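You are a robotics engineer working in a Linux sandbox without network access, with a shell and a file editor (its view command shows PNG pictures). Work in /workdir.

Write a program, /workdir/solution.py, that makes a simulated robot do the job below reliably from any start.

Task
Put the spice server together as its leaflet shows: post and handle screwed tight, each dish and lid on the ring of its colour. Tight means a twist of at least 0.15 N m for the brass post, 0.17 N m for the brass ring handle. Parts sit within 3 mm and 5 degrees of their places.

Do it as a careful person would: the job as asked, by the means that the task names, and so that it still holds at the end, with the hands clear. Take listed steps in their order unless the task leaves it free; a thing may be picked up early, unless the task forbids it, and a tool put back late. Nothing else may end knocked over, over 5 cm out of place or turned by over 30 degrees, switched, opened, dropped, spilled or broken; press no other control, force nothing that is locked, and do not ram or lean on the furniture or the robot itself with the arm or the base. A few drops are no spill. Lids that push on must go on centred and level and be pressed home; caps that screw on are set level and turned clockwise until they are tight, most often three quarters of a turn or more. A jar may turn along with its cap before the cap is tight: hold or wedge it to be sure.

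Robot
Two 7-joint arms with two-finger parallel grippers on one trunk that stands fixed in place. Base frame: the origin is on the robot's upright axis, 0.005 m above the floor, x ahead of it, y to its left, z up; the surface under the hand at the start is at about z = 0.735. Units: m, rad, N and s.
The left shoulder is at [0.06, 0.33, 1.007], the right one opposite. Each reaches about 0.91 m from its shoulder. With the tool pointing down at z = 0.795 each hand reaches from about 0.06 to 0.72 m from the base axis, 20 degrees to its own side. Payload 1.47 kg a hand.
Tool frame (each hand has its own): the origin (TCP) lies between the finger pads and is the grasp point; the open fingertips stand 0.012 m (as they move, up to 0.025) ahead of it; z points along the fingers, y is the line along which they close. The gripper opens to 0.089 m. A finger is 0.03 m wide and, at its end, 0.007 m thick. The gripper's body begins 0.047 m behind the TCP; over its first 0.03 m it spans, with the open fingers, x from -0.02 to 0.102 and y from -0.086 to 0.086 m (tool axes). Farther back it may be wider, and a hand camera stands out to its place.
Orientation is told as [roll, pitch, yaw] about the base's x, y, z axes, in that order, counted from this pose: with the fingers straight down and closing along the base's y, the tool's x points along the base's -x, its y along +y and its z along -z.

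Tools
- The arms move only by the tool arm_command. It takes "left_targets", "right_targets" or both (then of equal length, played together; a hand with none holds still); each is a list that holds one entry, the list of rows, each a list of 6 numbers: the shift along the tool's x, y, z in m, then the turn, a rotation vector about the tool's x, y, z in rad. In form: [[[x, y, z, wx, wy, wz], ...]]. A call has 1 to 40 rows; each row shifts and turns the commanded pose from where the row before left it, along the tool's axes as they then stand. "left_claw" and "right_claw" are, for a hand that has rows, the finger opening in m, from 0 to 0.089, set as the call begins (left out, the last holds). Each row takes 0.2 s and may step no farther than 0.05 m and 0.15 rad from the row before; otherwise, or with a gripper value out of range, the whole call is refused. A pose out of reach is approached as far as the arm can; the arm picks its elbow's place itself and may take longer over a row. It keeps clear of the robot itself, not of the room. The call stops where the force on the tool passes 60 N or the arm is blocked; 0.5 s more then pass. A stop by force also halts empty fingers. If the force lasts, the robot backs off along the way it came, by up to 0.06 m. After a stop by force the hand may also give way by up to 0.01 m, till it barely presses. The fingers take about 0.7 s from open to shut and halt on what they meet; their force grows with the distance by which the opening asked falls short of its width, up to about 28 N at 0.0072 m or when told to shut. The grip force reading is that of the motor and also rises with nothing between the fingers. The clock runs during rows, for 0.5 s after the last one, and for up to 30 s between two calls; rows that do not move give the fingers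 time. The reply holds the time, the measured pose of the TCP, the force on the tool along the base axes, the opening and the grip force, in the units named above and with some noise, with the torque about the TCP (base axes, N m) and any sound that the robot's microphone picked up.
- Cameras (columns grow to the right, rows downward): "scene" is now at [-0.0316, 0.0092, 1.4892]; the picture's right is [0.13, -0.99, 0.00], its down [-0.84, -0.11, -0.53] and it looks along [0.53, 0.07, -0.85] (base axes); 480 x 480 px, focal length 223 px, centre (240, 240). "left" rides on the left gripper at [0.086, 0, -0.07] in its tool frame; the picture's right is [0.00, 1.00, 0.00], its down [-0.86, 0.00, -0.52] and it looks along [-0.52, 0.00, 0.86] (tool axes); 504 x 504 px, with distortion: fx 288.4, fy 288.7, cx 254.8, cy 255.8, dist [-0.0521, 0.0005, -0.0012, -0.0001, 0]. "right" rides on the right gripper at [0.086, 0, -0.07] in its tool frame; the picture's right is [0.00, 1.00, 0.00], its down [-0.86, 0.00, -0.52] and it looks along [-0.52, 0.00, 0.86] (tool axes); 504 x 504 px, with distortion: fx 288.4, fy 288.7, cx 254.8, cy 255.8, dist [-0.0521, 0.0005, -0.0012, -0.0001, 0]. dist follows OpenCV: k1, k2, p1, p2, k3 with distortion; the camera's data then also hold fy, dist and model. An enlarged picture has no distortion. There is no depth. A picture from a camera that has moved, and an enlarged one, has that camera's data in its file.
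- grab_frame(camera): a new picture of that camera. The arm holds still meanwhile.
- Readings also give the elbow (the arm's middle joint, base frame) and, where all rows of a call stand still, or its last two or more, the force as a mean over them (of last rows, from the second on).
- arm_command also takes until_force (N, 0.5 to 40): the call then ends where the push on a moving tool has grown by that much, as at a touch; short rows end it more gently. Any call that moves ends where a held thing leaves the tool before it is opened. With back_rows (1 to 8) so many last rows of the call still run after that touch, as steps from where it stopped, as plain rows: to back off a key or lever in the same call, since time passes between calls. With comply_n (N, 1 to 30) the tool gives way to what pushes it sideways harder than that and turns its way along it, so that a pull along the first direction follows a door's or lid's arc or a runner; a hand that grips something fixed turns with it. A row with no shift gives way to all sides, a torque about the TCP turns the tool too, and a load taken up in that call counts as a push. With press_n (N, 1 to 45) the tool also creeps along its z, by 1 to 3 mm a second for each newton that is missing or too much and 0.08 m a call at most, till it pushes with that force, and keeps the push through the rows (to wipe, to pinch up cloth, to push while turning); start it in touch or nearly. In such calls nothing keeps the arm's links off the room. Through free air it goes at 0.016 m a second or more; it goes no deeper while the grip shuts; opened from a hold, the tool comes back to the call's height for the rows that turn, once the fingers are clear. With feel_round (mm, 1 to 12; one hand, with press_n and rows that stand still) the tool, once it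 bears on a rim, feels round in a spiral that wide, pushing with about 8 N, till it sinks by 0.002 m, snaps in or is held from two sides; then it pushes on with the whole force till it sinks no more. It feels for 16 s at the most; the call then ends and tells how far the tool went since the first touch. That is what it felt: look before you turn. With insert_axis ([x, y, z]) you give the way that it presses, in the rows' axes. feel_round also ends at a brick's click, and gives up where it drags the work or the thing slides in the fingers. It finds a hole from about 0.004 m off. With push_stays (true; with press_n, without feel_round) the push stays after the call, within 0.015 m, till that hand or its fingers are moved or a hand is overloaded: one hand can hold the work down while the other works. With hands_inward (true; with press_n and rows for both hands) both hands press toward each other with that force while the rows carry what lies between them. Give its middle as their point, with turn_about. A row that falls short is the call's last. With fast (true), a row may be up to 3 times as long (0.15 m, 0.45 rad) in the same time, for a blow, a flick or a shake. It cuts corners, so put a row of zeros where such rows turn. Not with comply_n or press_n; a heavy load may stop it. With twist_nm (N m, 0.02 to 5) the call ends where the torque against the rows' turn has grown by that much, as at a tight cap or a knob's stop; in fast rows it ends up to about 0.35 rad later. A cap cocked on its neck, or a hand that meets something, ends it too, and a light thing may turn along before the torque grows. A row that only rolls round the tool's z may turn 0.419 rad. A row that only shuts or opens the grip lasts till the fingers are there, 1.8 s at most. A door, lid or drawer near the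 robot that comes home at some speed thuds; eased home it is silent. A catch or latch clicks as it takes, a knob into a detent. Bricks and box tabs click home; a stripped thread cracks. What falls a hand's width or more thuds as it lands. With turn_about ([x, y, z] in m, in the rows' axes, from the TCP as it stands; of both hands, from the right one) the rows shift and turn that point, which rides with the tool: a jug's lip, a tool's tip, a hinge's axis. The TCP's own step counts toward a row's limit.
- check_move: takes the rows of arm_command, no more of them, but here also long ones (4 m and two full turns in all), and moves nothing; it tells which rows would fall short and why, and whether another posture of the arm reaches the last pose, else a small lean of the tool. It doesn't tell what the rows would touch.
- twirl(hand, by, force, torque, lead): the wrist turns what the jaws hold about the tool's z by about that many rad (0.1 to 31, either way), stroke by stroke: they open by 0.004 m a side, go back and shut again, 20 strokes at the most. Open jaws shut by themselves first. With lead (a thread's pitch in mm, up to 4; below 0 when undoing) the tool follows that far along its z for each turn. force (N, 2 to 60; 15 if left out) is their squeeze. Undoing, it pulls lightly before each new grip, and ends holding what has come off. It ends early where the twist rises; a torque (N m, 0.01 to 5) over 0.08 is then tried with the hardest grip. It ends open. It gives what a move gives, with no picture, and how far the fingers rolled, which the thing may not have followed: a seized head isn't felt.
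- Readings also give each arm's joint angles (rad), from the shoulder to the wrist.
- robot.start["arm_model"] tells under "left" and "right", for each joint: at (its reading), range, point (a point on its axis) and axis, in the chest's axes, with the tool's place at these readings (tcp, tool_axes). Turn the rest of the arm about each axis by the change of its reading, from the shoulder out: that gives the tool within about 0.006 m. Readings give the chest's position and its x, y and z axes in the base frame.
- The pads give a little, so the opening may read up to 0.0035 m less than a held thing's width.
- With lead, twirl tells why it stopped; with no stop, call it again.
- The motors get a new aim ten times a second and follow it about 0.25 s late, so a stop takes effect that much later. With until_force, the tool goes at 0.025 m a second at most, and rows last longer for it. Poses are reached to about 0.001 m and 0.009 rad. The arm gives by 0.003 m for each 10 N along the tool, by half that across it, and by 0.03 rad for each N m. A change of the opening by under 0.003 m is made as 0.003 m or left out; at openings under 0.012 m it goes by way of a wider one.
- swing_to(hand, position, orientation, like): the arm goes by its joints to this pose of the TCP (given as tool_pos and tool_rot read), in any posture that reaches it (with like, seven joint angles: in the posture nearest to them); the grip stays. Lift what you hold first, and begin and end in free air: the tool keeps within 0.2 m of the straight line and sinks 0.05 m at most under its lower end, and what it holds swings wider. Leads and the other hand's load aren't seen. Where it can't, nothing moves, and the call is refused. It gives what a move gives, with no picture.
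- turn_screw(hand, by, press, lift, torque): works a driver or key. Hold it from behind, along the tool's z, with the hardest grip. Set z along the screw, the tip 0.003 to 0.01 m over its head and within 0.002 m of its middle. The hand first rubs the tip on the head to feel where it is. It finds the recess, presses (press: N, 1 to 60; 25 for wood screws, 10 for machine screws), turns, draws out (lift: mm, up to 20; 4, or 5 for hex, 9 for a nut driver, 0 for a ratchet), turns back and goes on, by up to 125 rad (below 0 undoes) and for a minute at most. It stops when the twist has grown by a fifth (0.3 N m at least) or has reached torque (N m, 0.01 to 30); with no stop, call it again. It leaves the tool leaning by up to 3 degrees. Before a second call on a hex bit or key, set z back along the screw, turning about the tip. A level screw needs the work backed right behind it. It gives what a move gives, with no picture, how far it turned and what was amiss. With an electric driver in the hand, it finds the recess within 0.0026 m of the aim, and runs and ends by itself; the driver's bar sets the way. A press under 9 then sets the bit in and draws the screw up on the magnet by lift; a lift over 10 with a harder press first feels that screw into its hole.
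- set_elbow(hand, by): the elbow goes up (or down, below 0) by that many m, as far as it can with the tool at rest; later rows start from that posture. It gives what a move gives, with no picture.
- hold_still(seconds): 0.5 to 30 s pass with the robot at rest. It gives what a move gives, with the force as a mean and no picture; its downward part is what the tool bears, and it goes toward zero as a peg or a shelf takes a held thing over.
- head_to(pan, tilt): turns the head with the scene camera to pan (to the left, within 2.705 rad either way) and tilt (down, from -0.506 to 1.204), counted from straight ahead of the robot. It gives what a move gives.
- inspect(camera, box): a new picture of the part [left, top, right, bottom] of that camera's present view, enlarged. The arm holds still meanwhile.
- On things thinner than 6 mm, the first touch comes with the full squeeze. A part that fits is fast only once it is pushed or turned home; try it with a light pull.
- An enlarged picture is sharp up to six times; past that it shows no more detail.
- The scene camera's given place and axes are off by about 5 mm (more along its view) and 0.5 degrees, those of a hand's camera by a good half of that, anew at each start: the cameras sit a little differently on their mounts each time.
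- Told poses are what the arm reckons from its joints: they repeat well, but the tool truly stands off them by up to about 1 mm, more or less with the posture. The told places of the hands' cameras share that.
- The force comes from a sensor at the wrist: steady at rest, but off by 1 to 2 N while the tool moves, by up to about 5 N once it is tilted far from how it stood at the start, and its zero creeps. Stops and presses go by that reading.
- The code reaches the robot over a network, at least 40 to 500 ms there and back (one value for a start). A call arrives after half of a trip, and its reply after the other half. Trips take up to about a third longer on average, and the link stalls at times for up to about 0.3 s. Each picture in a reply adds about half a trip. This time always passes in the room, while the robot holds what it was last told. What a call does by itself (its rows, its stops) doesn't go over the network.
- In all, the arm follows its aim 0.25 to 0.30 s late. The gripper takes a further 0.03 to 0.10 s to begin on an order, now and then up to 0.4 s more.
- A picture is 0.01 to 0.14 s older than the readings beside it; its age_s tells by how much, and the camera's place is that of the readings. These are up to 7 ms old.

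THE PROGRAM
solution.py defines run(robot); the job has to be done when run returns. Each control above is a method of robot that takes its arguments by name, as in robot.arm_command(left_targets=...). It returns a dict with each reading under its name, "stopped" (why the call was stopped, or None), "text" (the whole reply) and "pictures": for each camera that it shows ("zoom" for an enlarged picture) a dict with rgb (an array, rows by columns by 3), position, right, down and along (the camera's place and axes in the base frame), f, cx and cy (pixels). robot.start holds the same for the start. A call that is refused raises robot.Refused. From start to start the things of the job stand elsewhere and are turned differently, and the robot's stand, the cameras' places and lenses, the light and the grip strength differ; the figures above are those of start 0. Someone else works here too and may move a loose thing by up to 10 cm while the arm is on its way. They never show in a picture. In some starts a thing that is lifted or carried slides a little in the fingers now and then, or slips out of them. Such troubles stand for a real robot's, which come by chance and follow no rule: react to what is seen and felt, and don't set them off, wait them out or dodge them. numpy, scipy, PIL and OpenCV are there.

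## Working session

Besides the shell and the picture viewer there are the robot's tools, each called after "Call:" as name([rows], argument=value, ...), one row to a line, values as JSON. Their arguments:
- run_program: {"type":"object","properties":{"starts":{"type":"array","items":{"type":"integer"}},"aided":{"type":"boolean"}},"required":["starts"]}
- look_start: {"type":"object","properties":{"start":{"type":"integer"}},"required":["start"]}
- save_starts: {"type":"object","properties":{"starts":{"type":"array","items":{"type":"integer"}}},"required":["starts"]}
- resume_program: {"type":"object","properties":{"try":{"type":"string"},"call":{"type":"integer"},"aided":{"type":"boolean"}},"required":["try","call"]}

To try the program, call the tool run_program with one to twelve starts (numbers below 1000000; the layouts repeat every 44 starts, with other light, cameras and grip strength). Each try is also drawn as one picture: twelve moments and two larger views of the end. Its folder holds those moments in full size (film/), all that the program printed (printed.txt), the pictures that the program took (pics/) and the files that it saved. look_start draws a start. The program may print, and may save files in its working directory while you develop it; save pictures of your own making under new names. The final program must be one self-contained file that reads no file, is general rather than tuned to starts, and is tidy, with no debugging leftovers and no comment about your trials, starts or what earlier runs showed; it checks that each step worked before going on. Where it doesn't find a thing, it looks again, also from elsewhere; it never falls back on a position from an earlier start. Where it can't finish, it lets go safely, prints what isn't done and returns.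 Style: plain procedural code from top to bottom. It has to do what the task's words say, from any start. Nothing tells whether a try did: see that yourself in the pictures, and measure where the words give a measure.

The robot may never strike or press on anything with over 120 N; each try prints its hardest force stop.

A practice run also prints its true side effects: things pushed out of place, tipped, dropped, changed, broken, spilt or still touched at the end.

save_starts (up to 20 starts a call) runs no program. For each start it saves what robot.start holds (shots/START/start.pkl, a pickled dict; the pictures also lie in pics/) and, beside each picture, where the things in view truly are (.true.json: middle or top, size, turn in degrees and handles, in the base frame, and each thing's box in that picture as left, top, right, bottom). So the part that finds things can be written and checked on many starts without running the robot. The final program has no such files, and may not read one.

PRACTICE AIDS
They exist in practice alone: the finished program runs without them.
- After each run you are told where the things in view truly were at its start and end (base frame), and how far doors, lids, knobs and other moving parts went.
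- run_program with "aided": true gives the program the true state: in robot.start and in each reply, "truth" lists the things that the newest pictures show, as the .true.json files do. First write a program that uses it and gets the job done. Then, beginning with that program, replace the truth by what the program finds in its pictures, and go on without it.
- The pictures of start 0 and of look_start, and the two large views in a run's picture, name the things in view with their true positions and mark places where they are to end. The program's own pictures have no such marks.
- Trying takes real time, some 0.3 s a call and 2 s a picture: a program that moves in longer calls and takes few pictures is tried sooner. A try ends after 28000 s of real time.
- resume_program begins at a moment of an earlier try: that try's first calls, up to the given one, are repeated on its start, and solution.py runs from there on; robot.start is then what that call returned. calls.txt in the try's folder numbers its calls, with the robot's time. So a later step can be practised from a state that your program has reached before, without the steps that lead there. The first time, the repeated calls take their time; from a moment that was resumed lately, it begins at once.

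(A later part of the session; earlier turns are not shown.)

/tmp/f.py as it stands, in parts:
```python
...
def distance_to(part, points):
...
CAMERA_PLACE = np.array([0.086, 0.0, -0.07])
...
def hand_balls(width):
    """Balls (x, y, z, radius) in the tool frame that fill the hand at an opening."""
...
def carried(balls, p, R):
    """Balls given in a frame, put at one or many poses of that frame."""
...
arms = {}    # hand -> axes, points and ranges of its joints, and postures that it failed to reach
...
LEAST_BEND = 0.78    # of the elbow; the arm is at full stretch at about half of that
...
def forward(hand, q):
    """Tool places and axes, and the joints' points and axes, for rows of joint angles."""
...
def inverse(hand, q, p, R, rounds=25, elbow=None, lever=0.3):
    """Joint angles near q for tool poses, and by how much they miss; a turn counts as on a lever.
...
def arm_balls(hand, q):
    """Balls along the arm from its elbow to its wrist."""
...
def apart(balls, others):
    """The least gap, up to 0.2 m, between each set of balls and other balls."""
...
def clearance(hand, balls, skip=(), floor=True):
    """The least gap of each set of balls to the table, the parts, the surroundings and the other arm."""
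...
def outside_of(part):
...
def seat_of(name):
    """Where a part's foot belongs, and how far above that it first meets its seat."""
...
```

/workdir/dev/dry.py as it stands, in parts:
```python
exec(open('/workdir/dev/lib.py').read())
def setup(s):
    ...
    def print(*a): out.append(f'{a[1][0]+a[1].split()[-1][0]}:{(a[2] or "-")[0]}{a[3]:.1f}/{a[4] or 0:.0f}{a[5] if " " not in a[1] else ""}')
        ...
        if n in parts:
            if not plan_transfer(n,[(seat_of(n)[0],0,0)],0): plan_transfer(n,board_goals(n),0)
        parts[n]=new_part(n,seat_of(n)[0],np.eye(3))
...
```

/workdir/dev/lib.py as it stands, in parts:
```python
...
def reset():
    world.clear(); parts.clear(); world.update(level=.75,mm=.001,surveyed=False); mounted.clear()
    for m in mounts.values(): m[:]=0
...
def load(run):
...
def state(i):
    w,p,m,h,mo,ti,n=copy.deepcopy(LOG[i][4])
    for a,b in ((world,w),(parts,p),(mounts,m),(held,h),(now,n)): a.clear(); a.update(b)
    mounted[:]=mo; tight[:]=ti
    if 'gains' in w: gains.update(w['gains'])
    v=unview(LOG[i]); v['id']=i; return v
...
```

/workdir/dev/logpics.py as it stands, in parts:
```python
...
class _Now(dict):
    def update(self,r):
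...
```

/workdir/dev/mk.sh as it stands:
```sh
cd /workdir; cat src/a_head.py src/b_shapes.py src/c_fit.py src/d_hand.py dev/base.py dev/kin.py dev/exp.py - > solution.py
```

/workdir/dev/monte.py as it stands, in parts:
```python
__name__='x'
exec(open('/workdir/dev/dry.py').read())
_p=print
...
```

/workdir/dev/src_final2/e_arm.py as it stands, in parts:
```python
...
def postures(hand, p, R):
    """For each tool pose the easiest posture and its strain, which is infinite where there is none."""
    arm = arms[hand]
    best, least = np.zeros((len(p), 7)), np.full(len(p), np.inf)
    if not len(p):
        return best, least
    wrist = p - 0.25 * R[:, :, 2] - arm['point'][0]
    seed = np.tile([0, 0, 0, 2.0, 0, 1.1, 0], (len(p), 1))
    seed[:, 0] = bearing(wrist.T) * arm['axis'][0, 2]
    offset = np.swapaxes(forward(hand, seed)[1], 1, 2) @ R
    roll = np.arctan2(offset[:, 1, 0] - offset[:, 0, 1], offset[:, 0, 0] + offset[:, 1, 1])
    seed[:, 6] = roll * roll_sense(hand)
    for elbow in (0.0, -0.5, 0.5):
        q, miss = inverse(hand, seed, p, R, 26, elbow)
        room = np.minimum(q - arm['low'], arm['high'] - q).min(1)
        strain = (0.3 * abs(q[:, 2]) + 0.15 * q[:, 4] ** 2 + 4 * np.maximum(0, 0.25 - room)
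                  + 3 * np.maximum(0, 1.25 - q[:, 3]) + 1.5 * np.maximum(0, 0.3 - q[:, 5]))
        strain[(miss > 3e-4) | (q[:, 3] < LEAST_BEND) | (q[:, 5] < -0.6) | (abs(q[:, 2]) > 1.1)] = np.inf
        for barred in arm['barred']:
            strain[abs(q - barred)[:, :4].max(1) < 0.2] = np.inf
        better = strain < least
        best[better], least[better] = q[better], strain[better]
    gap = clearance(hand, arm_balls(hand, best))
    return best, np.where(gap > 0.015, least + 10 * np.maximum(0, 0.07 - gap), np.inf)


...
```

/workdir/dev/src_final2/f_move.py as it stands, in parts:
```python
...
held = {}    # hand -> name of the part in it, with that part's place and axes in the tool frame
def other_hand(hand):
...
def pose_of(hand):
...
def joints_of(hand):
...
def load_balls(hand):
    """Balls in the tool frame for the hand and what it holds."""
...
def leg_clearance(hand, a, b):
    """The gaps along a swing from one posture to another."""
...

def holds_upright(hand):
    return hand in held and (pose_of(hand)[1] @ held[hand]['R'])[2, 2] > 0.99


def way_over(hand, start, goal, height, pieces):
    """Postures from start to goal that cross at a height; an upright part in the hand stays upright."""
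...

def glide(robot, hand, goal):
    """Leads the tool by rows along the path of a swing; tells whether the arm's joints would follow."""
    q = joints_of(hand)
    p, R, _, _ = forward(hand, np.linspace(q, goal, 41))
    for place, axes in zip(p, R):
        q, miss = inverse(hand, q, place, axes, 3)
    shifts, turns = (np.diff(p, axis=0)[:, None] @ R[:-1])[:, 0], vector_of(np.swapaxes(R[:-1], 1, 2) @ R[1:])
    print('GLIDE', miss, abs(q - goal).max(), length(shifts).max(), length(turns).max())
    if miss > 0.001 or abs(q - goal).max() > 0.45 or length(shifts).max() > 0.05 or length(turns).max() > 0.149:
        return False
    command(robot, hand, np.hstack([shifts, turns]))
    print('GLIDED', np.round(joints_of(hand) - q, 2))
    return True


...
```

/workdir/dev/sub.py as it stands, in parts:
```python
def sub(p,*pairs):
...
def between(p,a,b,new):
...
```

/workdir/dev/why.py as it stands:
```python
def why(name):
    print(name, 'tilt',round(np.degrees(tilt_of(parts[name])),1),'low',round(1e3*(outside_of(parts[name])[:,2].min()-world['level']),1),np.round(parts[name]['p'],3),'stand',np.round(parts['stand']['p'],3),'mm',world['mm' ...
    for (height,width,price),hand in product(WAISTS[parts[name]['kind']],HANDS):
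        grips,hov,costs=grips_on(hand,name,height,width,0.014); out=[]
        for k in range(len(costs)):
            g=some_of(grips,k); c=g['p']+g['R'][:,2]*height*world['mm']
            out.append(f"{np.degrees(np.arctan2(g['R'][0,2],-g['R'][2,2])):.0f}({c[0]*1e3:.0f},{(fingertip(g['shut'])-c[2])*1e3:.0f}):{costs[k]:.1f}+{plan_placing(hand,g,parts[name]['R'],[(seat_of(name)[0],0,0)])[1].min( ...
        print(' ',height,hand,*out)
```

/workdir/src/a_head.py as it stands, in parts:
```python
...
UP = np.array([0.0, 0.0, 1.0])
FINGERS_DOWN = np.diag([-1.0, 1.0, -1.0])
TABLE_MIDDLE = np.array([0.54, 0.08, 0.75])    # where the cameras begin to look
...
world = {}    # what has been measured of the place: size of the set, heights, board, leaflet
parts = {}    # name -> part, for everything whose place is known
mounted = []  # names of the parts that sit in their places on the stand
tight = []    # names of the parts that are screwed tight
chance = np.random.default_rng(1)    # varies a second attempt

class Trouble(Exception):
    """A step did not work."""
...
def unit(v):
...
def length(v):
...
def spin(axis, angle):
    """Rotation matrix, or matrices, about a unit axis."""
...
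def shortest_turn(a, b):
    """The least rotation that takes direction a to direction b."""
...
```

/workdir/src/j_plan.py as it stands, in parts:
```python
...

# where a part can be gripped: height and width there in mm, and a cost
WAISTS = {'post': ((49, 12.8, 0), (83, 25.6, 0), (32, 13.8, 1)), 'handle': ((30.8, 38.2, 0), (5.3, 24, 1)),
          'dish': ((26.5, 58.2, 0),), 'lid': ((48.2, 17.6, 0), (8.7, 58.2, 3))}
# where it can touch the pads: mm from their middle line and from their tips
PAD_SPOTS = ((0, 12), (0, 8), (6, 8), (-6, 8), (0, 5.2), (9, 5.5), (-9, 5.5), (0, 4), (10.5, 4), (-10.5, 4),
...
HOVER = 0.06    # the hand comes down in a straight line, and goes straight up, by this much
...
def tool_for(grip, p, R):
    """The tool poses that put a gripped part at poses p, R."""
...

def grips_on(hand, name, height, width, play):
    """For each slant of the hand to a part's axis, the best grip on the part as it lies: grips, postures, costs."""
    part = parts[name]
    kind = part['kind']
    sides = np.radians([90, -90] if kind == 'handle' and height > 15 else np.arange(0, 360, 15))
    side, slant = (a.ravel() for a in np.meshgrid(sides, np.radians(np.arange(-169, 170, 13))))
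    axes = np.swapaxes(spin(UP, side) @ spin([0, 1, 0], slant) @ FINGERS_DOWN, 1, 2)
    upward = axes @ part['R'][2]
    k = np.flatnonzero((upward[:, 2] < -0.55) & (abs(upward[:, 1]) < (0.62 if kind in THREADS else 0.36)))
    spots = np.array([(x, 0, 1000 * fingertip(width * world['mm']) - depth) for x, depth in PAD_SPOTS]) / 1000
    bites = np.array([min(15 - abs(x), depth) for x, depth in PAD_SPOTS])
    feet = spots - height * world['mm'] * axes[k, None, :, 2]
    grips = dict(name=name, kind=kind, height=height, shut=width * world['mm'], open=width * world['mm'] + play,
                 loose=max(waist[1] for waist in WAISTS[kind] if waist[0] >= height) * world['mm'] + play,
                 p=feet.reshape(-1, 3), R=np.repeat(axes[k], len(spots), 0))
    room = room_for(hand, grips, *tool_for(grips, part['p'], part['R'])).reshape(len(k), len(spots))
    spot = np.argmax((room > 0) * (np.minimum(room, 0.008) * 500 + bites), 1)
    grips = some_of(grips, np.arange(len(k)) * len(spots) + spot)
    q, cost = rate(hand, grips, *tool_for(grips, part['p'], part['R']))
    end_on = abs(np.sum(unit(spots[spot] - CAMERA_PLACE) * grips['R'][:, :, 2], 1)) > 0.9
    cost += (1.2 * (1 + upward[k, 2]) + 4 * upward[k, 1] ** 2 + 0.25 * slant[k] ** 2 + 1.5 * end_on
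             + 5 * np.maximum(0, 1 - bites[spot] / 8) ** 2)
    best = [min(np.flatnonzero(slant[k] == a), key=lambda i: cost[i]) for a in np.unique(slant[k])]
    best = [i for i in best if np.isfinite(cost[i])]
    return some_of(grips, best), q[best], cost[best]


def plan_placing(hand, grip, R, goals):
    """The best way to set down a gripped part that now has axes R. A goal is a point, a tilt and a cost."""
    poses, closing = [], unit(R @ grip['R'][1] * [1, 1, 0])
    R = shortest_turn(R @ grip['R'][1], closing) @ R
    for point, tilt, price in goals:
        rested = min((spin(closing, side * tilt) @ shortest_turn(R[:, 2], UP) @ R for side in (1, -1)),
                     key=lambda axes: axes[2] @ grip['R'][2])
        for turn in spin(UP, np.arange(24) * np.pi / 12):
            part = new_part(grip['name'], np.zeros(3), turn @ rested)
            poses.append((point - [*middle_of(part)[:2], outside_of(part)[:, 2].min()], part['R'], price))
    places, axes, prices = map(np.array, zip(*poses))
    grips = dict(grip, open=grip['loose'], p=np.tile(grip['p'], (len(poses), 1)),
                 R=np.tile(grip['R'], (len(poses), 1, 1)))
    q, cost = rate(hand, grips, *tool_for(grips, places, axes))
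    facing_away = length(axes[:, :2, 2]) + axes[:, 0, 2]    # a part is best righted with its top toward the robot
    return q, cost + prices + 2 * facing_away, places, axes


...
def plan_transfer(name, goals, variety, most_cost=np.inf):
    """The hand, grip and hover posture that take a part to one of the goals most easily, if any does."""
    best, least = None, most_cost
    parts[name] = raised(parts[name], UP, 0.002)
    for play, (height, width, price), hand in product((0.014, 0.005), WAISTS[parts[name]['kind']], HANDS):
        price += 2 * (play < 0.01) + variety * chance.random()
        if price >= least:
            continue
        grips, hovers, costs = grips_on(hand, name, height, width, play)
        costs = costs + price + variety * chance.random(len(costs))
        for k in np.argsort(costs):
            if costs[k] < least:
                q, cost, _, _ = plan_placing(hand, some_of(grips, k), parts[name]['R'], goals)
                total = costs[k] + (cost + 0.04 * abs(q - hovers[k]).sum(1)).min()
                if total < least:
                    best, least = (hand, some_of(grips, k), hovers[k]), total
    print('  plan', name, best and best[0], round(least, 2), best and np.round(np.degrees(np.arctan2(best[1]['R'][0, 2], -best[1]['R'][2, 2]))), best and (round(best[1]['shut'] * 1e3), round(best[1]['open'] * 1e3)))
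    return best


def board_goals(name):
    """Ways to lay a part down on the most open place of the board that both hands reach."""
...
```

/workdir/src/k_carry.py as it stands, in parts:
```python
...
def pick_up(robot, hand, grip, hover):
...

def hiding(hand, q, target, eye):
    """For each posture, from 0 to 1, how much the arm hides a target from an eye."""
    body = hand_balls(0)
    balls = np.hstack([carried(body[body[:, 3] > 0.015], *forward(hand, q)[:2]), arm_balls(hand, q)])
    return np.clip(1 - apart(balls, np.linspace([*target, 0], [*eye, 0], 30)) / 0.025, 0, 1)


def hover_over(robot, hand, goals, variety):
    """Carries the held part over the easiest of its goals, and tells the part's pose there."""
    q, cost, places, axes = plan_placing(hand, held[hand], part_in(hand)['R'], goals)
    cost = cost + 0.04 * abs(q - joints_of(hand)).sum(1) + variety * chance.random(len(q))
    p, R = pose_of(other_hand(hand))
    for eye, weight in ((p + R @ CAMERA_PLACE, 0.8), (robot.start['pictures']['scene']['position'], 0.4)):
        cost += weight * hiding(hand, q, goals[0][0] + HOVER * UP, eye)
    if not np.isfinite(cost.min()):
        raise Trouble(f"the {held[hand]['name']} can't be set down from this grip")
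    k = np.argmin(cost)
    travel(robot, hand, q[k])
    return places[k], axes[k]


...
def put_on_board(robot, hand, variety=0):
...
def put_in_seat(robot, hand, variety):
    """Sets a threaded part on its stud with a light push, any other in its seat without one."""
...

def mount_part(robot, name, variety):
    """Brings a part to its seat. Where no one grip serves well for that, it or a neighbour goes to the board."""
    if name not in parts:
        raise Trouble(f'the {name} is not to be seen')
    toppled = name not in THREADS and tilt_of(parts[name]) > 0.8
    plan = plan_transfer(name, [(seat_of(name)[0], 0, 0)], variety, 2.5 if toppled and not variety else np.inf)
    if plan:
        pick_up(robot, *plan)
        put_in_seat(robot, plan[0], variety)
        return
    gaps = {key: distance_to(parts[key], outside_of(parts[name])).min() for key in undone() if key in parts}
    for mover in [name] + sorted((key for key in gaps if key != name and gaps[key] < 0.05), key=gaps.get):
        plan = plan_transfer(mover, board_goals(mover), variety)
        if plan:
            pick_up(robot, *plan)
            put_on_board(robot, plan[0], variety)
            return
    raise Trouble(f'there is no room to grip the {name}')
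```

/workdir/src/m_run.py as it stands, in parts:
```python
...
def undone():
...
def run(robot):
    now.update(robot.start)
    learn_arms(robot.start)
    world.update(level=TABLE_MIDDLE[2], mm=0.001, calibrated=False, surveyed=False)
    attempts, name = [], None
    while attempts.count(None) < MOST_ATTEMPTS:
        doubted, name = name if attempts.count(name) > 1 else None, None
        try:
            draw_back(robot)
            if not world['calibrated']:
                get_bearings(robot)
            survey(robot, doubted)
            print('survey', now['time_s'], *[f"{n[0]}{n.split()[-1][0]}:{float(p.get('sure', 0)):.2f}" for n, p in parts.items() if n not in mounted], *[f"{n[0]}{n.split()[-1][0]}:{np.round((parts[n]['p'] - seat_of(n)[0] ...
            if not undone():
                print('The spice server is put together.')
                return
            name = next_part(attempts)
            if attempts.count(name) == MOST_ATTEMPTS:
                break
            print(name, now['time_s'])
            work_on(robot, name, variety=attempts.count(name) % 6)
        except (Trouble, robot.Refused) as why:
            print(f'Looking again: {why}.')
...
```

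View /tmp/m.png

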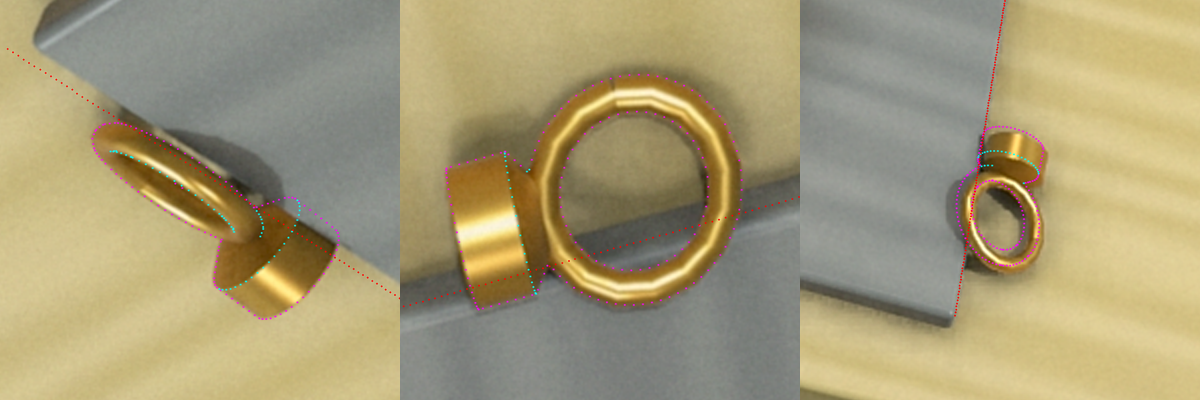

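```bash
cd /workdir; cat > /tmp/e.py <<'E'
exec(open('dev/sub.py').read())
sub('a_head.py',("""chance = np""","""relaid = set()    # names of the parts that were last put on the board, for a better grip
chance = np"""))
between('f_move.py','def holds_upright','def glide','''def way_over(hand, start, goal, height, pieces, upright):
    """Postures from start to goal that cross at a height; if asked, the part in the hand stays upright."""
    q = np.linspace(start, goal, pieces + 1 + int(abs(goal - start).max() / 1.6) * upright)
    lifted, R, _, _ = forward(hand, q)
    lifted[:, 2] = np.maximum(np.linspace(lifted[0, 2], lifted[-1, 2], len(q)), height)
    if upright:
        R = np.array([shortest_turn(axis, UP) for axis in R @ held[hand]['R'][:, 2]]) @ R
    for _ in range(10):
        way = inverse(hand, q, lifted, R, 10, lever=0.3 if upright else 0.03)[0]
        stretched = way[:, 3] < np.minimum(q[:, 3], LEAST_BEND + 0.1) - 0.01
        if not stretched.any():
            break
        lifted[stretched, :2] -= 0.015 * unit((lifted[stretched] - arms[hand]['point'][0])[:, :2])
    return [start] + [q for q in way if min(abs(q - start).max(), abs(q - goal).max()) > 0.02] + [goal]


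def clear_ways(hand, goal):
    """Ways from the arm's posture to another that keep clear of everything.

    Those that keep a held part upright come first, and among them the lowest; narrow ones come last.
    """
    start = joints_of(hand)
    ends, axes = forward(hand, np.array([start, goal]))[:2]
    end_gaps = clearance(hand, carried(load_balls(hand), ends, axes))
    manners = [True, False] if hand in held and (axes[:, 2] @ held[hand]['R'][:, 2]).min() > 0.99 else [False]
    narrow = []
    for upright, rise, pieces in product(manners, (0, 0.03, 0.06, 0.1, 0.14, 0.18, 0.23, 0.3), (1, 2, 4)):
        way = way_over(hand, start, goal, ends[:, 2].min() + rise, pieces, upright)
        gaps = [leg_clearance(hand, a, b) for a, b in zip(way, way[1:])]
        places = np.vstack([forward(hand, np.linspace(a, b, len(g)))[0] for a, b, g in zip(way, way[1:], gaps)])
        wanted = np.minimum(0.022, (end_gaps - 0.004 + 0.04 * length(places[:, None] - ends)).min(1))
        spare = (np.concatenate(gaps) - wanted).min()
        if spare >= 0:
            yield way[1:]
        elif np.concatenate(gaps).min() > 0.004:
            narrow.append((spare, way[1:]))
    yield from (way for _, way in sorted(narrow, key=lambda pair: -pair[0]))


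''')
sub('j_plan.py',
("""# where a part can be gripped: height and width there in mm, and a cost
WAISTS = {'post': ((49, 12.8, 0), (83, 25.6, 0), (32, 13.8, 1)), 'handle': ((30.8, 38.2, 0), (5.3, 24, 1)),
          'dish': ((26.5, 58.2, 0),), 'lid': ((48.2, 17.6, 0), (8.7, 58.2, 3))}
""","""# how the fingers can close on a part: turns that take its y onto their line
ROUND = spin(UP, np.arange(24) * np.pi / 12)
ACROSS, ALONG = (spin(axis, [np.pi / 2, -np.pi / 2]) for axis in (UP, [1, 0, 0]))
# where a part can be gripped: height and width there in mm, how the fingers close, and a cost
WAISTS = {'post': ((49, 12.8, ROUND, 0), (83, 25.6, ROUND, 0), (32, 13.8, ROUND, 1)),
          'handle': ((30.8, 38.2, ACROSS, 0), (5.3, 24, ROUND, 1), (24.9, 49.8, ALONG, 2)),
          'dish': ((26.5, 58.2, ROUND, 0),), 'lid': ((48.2, 17.6, ROUND, 0), (8.7, 58.2, ROUND, 3))}
"""),
("def grips_on(hand, name, height, width, play):","def grips_on(hand, name, height, width, sides, play):"),
("""    sides = np.radians([90, -90] if kind == 'handle' and height > 15 else np.arange(0, 360, 15))
    side, slant = (a.ravel() for a in np.meshgrid(sides, np.radians(np.arange(-169, 170, 13))))
    axes = np.swapaxes(spin(UP, side) @ spin([0, 1, 0], slant) @ FINGERS_DOWN, 1, 2)
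""","""    side, slant = (a.ravel() for a in np.meshgrid(range(len(sides)), np.radians(np.arange(-182, 170, 13))))
    axes = np.swapaxes(sides[side] @ spin([0, 1, 0], slant) @ FINGERS_DOWN, 1, 2)
"""),
("""    grips = dict(name=name, kind=kind, height=height, shut=width * world['mm'], open=width * world['mm'] + play,
                 loose=max(waist[1] for waist in WAISTS[kind] if waist[0] >= height) * world['mm'] + play,
                 p=feet.reshape(-1, 3), R=np.repeat(axes[k], len(spots), 0))
""","""    widest = max(width, *(waist[1] for waist in WAISTS[kind] if waist[0] >= height and waist[2] is not ALONG))
    grips = dict(name=name, kind=kind, height=height, shut=width * world['mm'], open=width * world['mm'] + play,
                 loose=widest * world['mm'] + play, p=feet.reshape(-1, 3), R=np.repeat(axes[k], len(spots), 0))
"""),
("""4 * upward[k, 1] ** 2 + 0.25 * slant[k] ** 2 + 1.5 * end_on
             + 5 * np.maximum(0, 1 - bites[spot] / 8) ** 2)""","""4 * upward[k, 1] ** 2 + 0.25 * slant[k] ** 2 * (sides is not ALONG)
             + 1.5 * end_on + 5 * np.maximum(0, 1 - bites[spot] / 8) ** 2)"""),
('''def plan_placing(hand, grip, R, goals):''','''def hiding(hand, q, target):
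    """For each posture, a cost for hiding a target from the other hand's camera and from the head's."""
    body, (p, R) = hand_balls(0), pose_of(other_hand(hand))
    balls = np.hstack([carried(body[body[:, 3] > 0.015], *forward(hand, q)[:2]), arm_balls(hand, q)])
    from_hand, from_head = (np.clip(1 - apart(balls, np.linspace([*target, 0], [*eye, 0], 30)) / 0.025, 0, 1)
                            for eye in (p + R @ CAMERA_PLACE, world['head']))
    return 0.8 * from_hand + 0.4 * from_head + 3 * from_hand * from_head


def plan_placing(hand, grip, R, goals):'''),
("""    for point, tilt, price in goals:
        rested = min((spin(closing, side * tilt)""","""    hinge = closing if abs(grip['R'][1, 2]) < 0.7 else np.cross(UP, closing)
    for point, tilt, price in goals:
        rested = min((spin(hinge, side * tilt)"""),
("""    facing_away = length""","""    if length(goals[0][0] - seat_of(grip['name'])[0]) < 0.001 and np.isfinite(cost.min()):
        cost[cost < np.inf] += hiding(hand, q[cost < np.inf], goals[0][0] + HOVER * UP)
    facing_away = length"""),
("""takes a part to one of the goals most easily, if any does.""","") if 0 else ("""    \"\"\"The hand, grip and hover posture that take a part to one of the goals most easily, if any does.\"\"\"""","""    \"\"\"The hand, grip and hover posture, if any, that take a part to one of the goals most easily, and the cost.\"\"\""""),
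("(height, width, price), hand in product","(height, width, sides, price), hand in product"),
("        if price >= least:\n","        if price >= least or (sides is ALONG and goals[0][1] == 0):\n"),
("grips_on(hand, name, height, width, play)\n","grips_on(hand, name, height, width, sides, play)\n"),
("    return best\n","    return best, least\n"))
between('k_carry.py','def hiding','def hover_over','')
sub('k_carry.py',
("""    p, R = pose_of(other_hand(hand))
    for eye, weight in ((p + R @ CAMERA_PLACE, 0.8), (robot.start['pictures']['scene']['position'], 0.4)):
        cost += weight * hiding(hand, q, goals[0][0] + HOVER * UP, eye)
""",""))
between('k_carry.py','def mount_part','    raise Trouble(f\'there is no room to grip','''def lay_anew(robot, name, variety, most_cost):
    """Moves a part to the open board, if that is easy enough; tells whether it was."""
    plan, _ = plan_transfer(name, board_goals(name), variety, most_cost)
    if plan:
        relaid.add(name)
        pick_up(robot, *plan)
        put_on_board(robot, plan[0], variety)
    return bool(plan)


def mount_part(robot, name, variety):
    """Brings a part to its seat. Where no one grip serves well for that, it or a neighbour goes to the board."""
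    if name not in parts:
        raise Trouble(f'the {name} is not to be seen')
    plan, cost = plan_transfer(name, [(seat_of(name)[0], 0, 0)], variety)
    if not (plan and name in relaid) and lay_anew(robot, name, variety, cost - 3):
        return
    if plan:
        relaid.discard(name)
        pick_up(robot, *plan)
        put_in_seat(robot, plan[0], variety)
        return
    gaps = {key: distance_to(parts[key], outside_of(parts[name])).min() for key in undone() if key in parts}
    for neighbour in sorted((key for key in gaps if key != name and gaps[key] < 0.05), key=gaps.get):
        if lay_anew(robot, neighbour, variety, np.inf):
            return
''')
sub('m_run.py',("    world.update(level=TABLE_MIDDLE[2], mm=0.001, calibrated=False, surveyed=False)","    world.update(level=TABLE_MIDDLE[2], mm=0.001, calibrated=False, surveyed=False,\n                 head=robot.start['pictures']['scene']['position'])"))
s=open('dev/lib.py').read().replace("    mounted[:]=mo; tight[:]=ti\n","    mounted[:]=mo; tight[:]=ti; world.setdefault('head',[-.03,.01,1.49])\n").replace("world.update(level=.75,","world.update(head=[-.03,.01,1.49],level=.75,"); open('dev/lib.py','w').write(s)
s=open('dev/why.py').read().replace("(height,width,price)","(height,width,sides,price)").replace("height,width,0.014","height,width,sides,0.014"); open('dev/why.py','w').write(s)
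s=open('dev/dry.py').read().replace("if not plan_transfer(n,[(seat_of(n)[0],0,0)],0): plan_transfer(n,board_goals(n),0)","c=plan_transfer(n,[(seat_of(n)[0],0,0)],0)[1]\n            if c>3: plan_transfer(n,board_goals(n),0,c-3)"); open('dev/dry.py','w').write(s)
E
cat dev/sub.py; python3 /tmp/e.py; tail -22 src/k_carry.py; cat > /tmp/a.py <<'E'
exec(open('/workdir/dev/lib.py').read()); exec(open('/workdir/dev/why.py').read())
load('045_start3545'); state(104); n='handle'
pl,c=plan_transfer(n,board_goals(n),0); g=pl[1]; print(np.round(tool_for(g,parts[n]['p'],parts[n]['R'])[1],2)); why(n)
load('045_start3523'); state(93); goal=joints_of('left'); state(98); print(len(list(clear_ways('left',goal))))
state(51); P=copy.deepcopy(parts); state(50); parts.update(P); n='post'
plan_transfer(n,[(seat_of(n)[0],0,0)],0); plan_transfer(n,board_goals(n),0)
load('044_start3087'); state(154); P=copy.deepcopy(parts); state(153); parts.update(P); n='green dish'
plan_transfer(n,[(seat_of(n)[0],0,0)],0); plan_transfer(n,board_goals(n),0)
E
python3 /tmp/a.py
```

```text
def sub(p,*pairs):
    p='/workdir/src/'+p; s=open(p).read()
    for a,b in pairs:
        assert a in s,(p,a); s=s.replace(a,b)
    open(p,'w').write(s)
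def between(p,a,b,new):
    p='/workdir/src/'+p; s=open(p).read(); i=s.index(a); j=s.index(b,i) if b else len(s)
    open(p,'w').write(s[:i]+new+s[j:])
    return bool(plan)


def mount_part(robot, name, variety):
    """Brings a part to its seat. Where no one grip serves well for that, it or a neighbour goes to the board."""
    if name not in parts:
        raise Trouble(f'the {name} is not to be seen')
    plan, cost = plan_transfer(name, [(seat_of(name)[0], 0, 0)], variety)
    if not (plan and name in relaid) and lay_anew(robot, name, variety, cost - 3):
        return
    if plan:
        relaid.discard(name)
        pick_up(robot, *plan)
        put_in_seat(robot, plan[0], variety)
        return
    gaps = {key: distance_to(parts[key], outside_of(parts[name])).min() for key in undone() if key in parts}
    for neighbour in sorted((key for key in gaps if key != name and gaps[key] < 0.05), key=gaps.get):
        if lay_anew(robot, neighbour, variety, np.inf):
            return
    raise Trouble(f'there is no room to grip the {name}')


  plan handle left 2.71 -39.0 (47, 61)
[[ 0.28  0.96  0.01]
 [ 0.94 -0.27 -0.18]
 [-0.17  0.06 -0.98]]
handle tilt 93.6 low -12.2 [ 0.39 -0.13  0.76] stand [0.58 0.08 0.76] mm 0.0009366801160270928
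  30.8 left
  30.8 right
  5.3 left
  5.3 right
  24.9 left -156(-9,5):0.9+inf -143(-9,5):0.6+inf -130(-9,5):0.6+inf -117(-10,4):1.6+inf -52(10,4):2.7+inf -39(9,5):0.6+inf -26(9,5):0.9+inf
  24.9 right -156(-9,5):0.6+inf -143(-9,5):0.7+inf -130(-9,5):1.3+inf -117(-10,4):2.3+inf -52(10,4):2.7+inf -39(9,5):0.5+inf -26(9,5):0.5+inf 13(-10,4):2.6+inf 169(12,3):3.0+inf
24
  plan post left 7.42 78.0 (13, 18)
  plan post left 1.04 104.0 (24, 38)
  plan green dish left 8.73 -52.0 (57, 71)
  plan green dish left 2.4 78.0 (57, 71)
```

```bash
cd /workdir && ls && ls dev src && wc -l src/*.py solution.py
```

```text
dev
pics
runs
shots
solution.py
src
start0
dev:
all.txt
backup_024.py
base.py
cands.py
common.py
crop.py
dry.py
drypin.py
ends.py
exp.py
final.py
final_v1.py
final_v2.py
groups.py
hand.py
kin.py
lg.sh
lib.py
lint.py
logpics.py
m.png
m2.png
meas.py
meas2.py
meas3.py
meas4.py
meas5.py
meas6.py
meas7.py
mk.sh
mk2.sh
mksurv.py
mont.py
monte.py
pics.py
right.py
shapes0.py
show.py
spread.py
src_final1
src_final2
stats.py
sub.py
surv
t.py
t1.py
t2.py
t3.py
t4.py
t5.py
t6.py
t7.py
tboard.py
tru.py
tsearch.py
turns.sh
v14.py
views.pkl
why.py
x_drift.py
x_inject.py
x_meas.py
x_probe.py
x_short.py
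x_topple.py
x_torque.py
yaw.py

src:
a_head.py
b_shapes.py
c_fit.py
d_hand.py
e_arm.py
f_move.py
g_find.py
h_search.py
i_look.py
j_plan.py
k_carry.py
l_screw.py
m_run.py
    85 src/a_head.py
   156 src/b_shapes.py
   223 src/c_fit.py
    60 src/d_hand.py
   150 src/e_arm.py
   231 src/f_move.py
    94 src/g_find.py
   166 src/h_search.py
   157 src/i_look.py
   168 src/j_plan.py
   183 src/k_carry.py
   182 src/l_screw.py
    87 src/m_run.py
  1902 solution.py
  3844 total
```

```bash
cd /workdir && cat src/j_plan.py
```

```text
# ---------------------------------------------------------------- planning grips

# how the fingers can close on a part: turns that take its y onto their line
ROUND = spin(UP, np.arange(24) * np.pi / 12)
ACROSS, ALONG = (spin(axis, [np.pi / 2, -np.pi / 2]) for axis in (UP, [1, 0, 0]))
# where a part can be gripped: height and width there in mm, how the fingers close, and a cost
WAISTS = {'post': ((49, 12.8, ROUND, 0), (83, 25.6, ROUND, 0), (32, 13.8, ROUND, 1)),
          'handle': ((30.8, 38.2, ACROSS, 0), (5.3, 24, ROUND, 1), (24.9, 49.8, ALONG, 2)),
          'dish': ((26.5, 58.2, ROUND, 0),), 'lid': ((48.2, 17.6, ROUND, 0), (8.7, 58.2, ROUND, 3))}
# where it can touch the pads: mm from their middle line and from their tips
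PAD_SPOTS = ((0, 12), (0, 8), (6, 8), (-6, 8), (0, 5.2), (9, 5.5), (-9, 5.5), (0, 4), (10.5, 4), (-10.5, 4),
             (11.7, 3.3), (-11.7, 3.3))
HOVER = 0.06    # the hand comes down in a straight line, and goes straight up, by this much


def way_in(R):
    """The line, per unit of height, along which a hand with axes R comes down without crossing its own gap."""
    way = UP - R[..., 2:, 1] * R[..., 1]
    return way / way[..., 2:]


def tool_for(grip, p, R):
    """The tool poses that put a gripped part at poses p, R."""
    axes = R @ np.swapaxes(grip['R'], -1, -2)
    return p - (axes @ grip['p'][..., None])[..., 0], axes


def part_in(hand):
    """The part in a hand, where it is now."""
    p, R = pose_of(hand)
    return new_part(held[hand]['name'], p + R @ held[hand]['p'], R @ held[hand]['R'])


def note_grip(hand, part):
    p, R = pose_of(hand)
    held[hand].update(p=(part['p'] - p) @ R, R=R.T @ part['R'])


def floor_gap(hand, grip, p, R):
    """The gap from the hand to the table and the surroundings, with the fingers open or shut."""
    balls = np.vstack([hand_balls(grip['open']), hand_balls(grip['shut'])])
    balls[:, 3] *= 1.15
    return clearance(hand, carried(balls, p, R), skip=list(parts))


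def room_for(hand, grip, p, R):
    """The gap that the hand keeps on its way down to tool poses and up again; zero where it can't go."""
    gap = np.where(floor_gap(hand, grip, p, R) > 0, 0.1, 0)
    stages = [(grip['shut'] + 0.003, 0, lifted) for lifted in (0, HOVER / 2)]
    for width, above, lifted in stages + [(grip['open'], share * HOVER, 0) for share in (0, 0.12, 0.3, 0.6, 1)]:
        k = np.flatnonzero(gap > 0.002)
        balls = carried(hand_balls(width), p[k] + above * way_in(R[k]), R[k])
        own = ((balls[..., :3] - p[k, None]) @ R[k] - grip['p'][k, None]) @ grip['R'][k] / world['mm']
        clear = hand in held or (shape_distance(grip['kind'], own) * world['mm'] - balls[..., 3]).min(1) > 0.0008
        gap[k] = np.minimum(gap[k], clearance(hand, balls + [0, 0, lifted, 0], [grip['name']], floor=False)) * clear
    return gap * (gap > 0.002)


def rate(hand, grip, p, R):
    """For tool poses at a part: the postures that hover over them, and what each costs."""
    gap = room_for(hand, grip, p, R) * (R[:, 2, 2] < 0.1)
    k = np.flatnonzero(gap)
    q, cost = np.zeros((len(p), 7)), np.full(len(p), np.inf)
    if len(k):
        q[k], strain = postures(hand, p[k] + HOVER * way_in(R[k]), R[k])
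        low, miss = inverse(hand, q[k], p[k], R[k], 8)
        fine = (miss < 3e-4) & (low[:, 3] > LEAST_BEND) & (clearance(hand, arm_balls(hand, low)) > 0.012)
        cost[k] = np.where(fine, strain + 2 * np.maximum(0, 1 - gap[k] / 0.016) ** 2, np.inf)
    return q, cost + 6 * np.maximum(0, R[:, 2, 2] + 0.3)


def some_of(grip, k):
    return dict(grip, p=grip['p'][k], R=grip['R'][k])


def grips_on(hand, name, height, width, sides, play):
    """For each slant of the hand to a part's axis, the best grip on the part as it lies: grips, postures, costs."""
    part = parts[name]
    kind = part['kind']
    side, slant = (a.ravel() for a in np.meshgrid(range(len(sides)), np.radians(np.arange(-182, 170, 13))))
    axes = np.swapaxes(sides[side] @ spin([0, 1, 0], slant) @ FINGERS_DOWN, 1, 2)
    upward = axes @ part['R'][2]
    k = np.flatnonzero((upward[:, 2] < -0.55) & (abs(upward[:, 1]) < (0.62 if kind in THREADS else 0.36)))
    spots = np.array([(x, 0, 1000 * fingertip(width * world['mm']) - depth) for x, depth in PAD_SPOTS]) / 1000
    bites = np.array([min(15 - abs(x), depth) for x, depth in PAD_SPOTS])
    feet = spots - height * world['mm'] * axes[k, None, :, 2]
    widest = max(width, *(waist[1] for waist in WAISTS[kind] if waist[0] >= height and waist[2] is not ALONG))
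    grips = dict(name=name, kind=kind, height=height, shut=width * world['mm'], open=width * world['mm'] + play,
                 loose=widest * world['mm'] + play, p=feet.reshape(-1, 3), R=np.repeat(axes[k], len(spots), 0))
    room = room_for(hand, grips, *tool_for(grips, part['p'], part['R'])).reshape(len(k), len(spots))
    spot = np.argmax((room > 0) * (np.minimum(room, 0.008) * 500 + bites), 1)
    grips = some_of(grips, np.arange(len(k)) * len(spots) + spot)
    q, cost = rate(hand, grips, *tool_for(grips, part['p'], part['R']))
    end_on = abs(np.sum(unit(spots[spot] - CAMERA_PLACE) * grips['R'][:, :, 2], 1)) > 0.9
    cost += (1.2 * (1 + upward[k, 2]) + 4 * upward[k, 1] ** 2 + 0.25 * slant[k] ** 2 * (sides is not ALONG)
             + 1.5 * end_on + 5 * np.maximum(0, 1 - bites[spot] / 8) ** 2)
    best = [min(np.flatnonzero(slant[k] == a), key=lambda i: cost[i]) for a in np.unique(slant[k])]
    best = [i for i in best if np.isfinite(cost[i])]
    return some_of(grips, best), q[best], cost[best]


def hiding(hand, q, target):
    """For each posture, a cost for hiding a target from the other hand's camera and from the head's."""
    body, (p, R) = hand_balls(0), pose_of(other_hand(hand))
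    balls = np.hstack([carried(body[body[:, 3] > 0.015], *forward(hand, q)[:2]), arm_balls(hand, q)])
    from_hand, from_head = (np.clip(1 - apart(balls, np.linspace([*target, 0], [*eye, 0], 30)) / 0.025, 0, 1)
                            for eye in (p + R @ CAMERA_PLACE, world['head']))
    return 0.8 * from_hand + 0.4 * from_head + 3 * from_hand * from_head


def plan_placing(hand, grip, R, goals):
    """The best way to set down a gripped part that now has axes R. A goal is a point, a tilt and a cost."""
    poses, closing = [], unit(R @ grip['R'][1] * [1, 1, 0])
    R = shortest_turn(R @ grip['R'][1], closing) @ R
    hinge = closing if abs(grip['R'][1, 2]) < 0.7 else np.cross(UP, closing)
    for point, tilt, price in goals:
        rested = min((spin(hinge, side * tilt) @ shortest_turn(R[:, 2], UP) @ R for side in (1, -1)),
                     key=lambda axes: axes[2] @ grip['R'][2])
        for turn in spin(UP, np.arange(24) * np.pi / 12):
            part = new_part(grip['name'], np.zeros(3), turn @ rested)
            poses.append((point - [*middle_of(part)[:2], outside_of(part)[:, 2].min()], part['R'], price))
    places, axes, prices = map(np.array, zip(*poses))
    grips = dict(grip, open=grip['loose'], p=np.tile(grip['p'], (len(poses), 1)),
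                 R=np.tile(grip['R'], (len(poses), 1, 1)))
    q, cost = rate(hand, grips, *tool_for(grips, places, axes))
    if length(goals[0][0] - seat_of(grip['name'])[0]) < 0.001 and np.isfinite(cost.min()):
        cost[cost < np.inf] += hiding(hand, q[cost < np.inf], goals[0][0] + HOVER * UP)
    facing_away = length(axes[:, :2, 2]) + axes[:, 0, 2]    # a part is best righted with its top toward the robot
    return q, cost + prices + 2 * facing_away, places, axes


def raised(part, direction, most):
    """A part, moved along a direction until it no longer seems sunk into the board or the table."""
    points = outside_of(part)
    floor = world['level'] - BOARD_THICKNESS * (np.max(on_board(points), 0) > -0.004)
    return dict(part, p=part['p'] + np.clip((floor - points[:, 2]).max(), 0, most) * direction / direction[2])


def plan_transfer(name, goals, variety, most_cost=np.inf):
    """The hand, grip and hover posture, if any, that take a part to one of the goals most easily, and the cost."""
    best, least = None, most_cost
    parts[name] = raised(parts[name], UP, 0.002)
    for play, (height, width, sides, price), hand in product((0.014, 0.005), WAISTS[parts[name]['kind']], HANDS):
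        price += 2 * (play < 0.01) + variety * chance.random()
        if price >= least or (sides is ALONG and goals[0][1] == 0):
            continue
        grips, hovers, costs = grips_on(hand, name, height, width, sides, play)
        costs = costs + price + variety * chance.random(len(costs))
        for k in np.argsort(costs):
            if costs[k] < least:
                q, cost, _, _ = plan_placing(hand, some_of(grips, k), parts[name]['R'], goals)
                total = costs[k] + (cost + 0.04 * abs(q - hovers[k]).sum(1)).min()
                if total < least:
                    best, least = (hand, some_of(grips, k), hovers[k]), total
    print('  plan', name, best and best[0], round(least, 2), best and np.round(np.degrees(np.arctan2(best[1]['R'][0, 2], -best[1]['R'][2, 2]))), best and (round(best[1]['shut'] * 1e3), round(best[1]['open'] * 1e3)))
    return best, least


def board_goals(name):
    """Ways to lay a part down on the most open place of the board that both hands reach."""
    points = table_grid(world['level'], 0.01).reshape(-1, 3)
    room = np.min([distance_to(part, points + 0.01 * UP) for key, part in parts.items() if key != name], 0)
    room = np.minimum(room, -1.3 * np.max(on_board(points), 0))
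    point = points[np.argmax(np.minimum(room, 0.085) - 0.1 * length(points[:, :2] - [0.42, 0.04]))]
    tilts = {'post': [91], 'handle': [104], 'dish': [0, 64, 20, 86], 'lid': [0, 25, 40, 115]}[name.split()[-1]]
    return [(point + 0.003 * UP, np.radians(tilt), 3 * k) for k, tilt in enumerate(tilts)]
```

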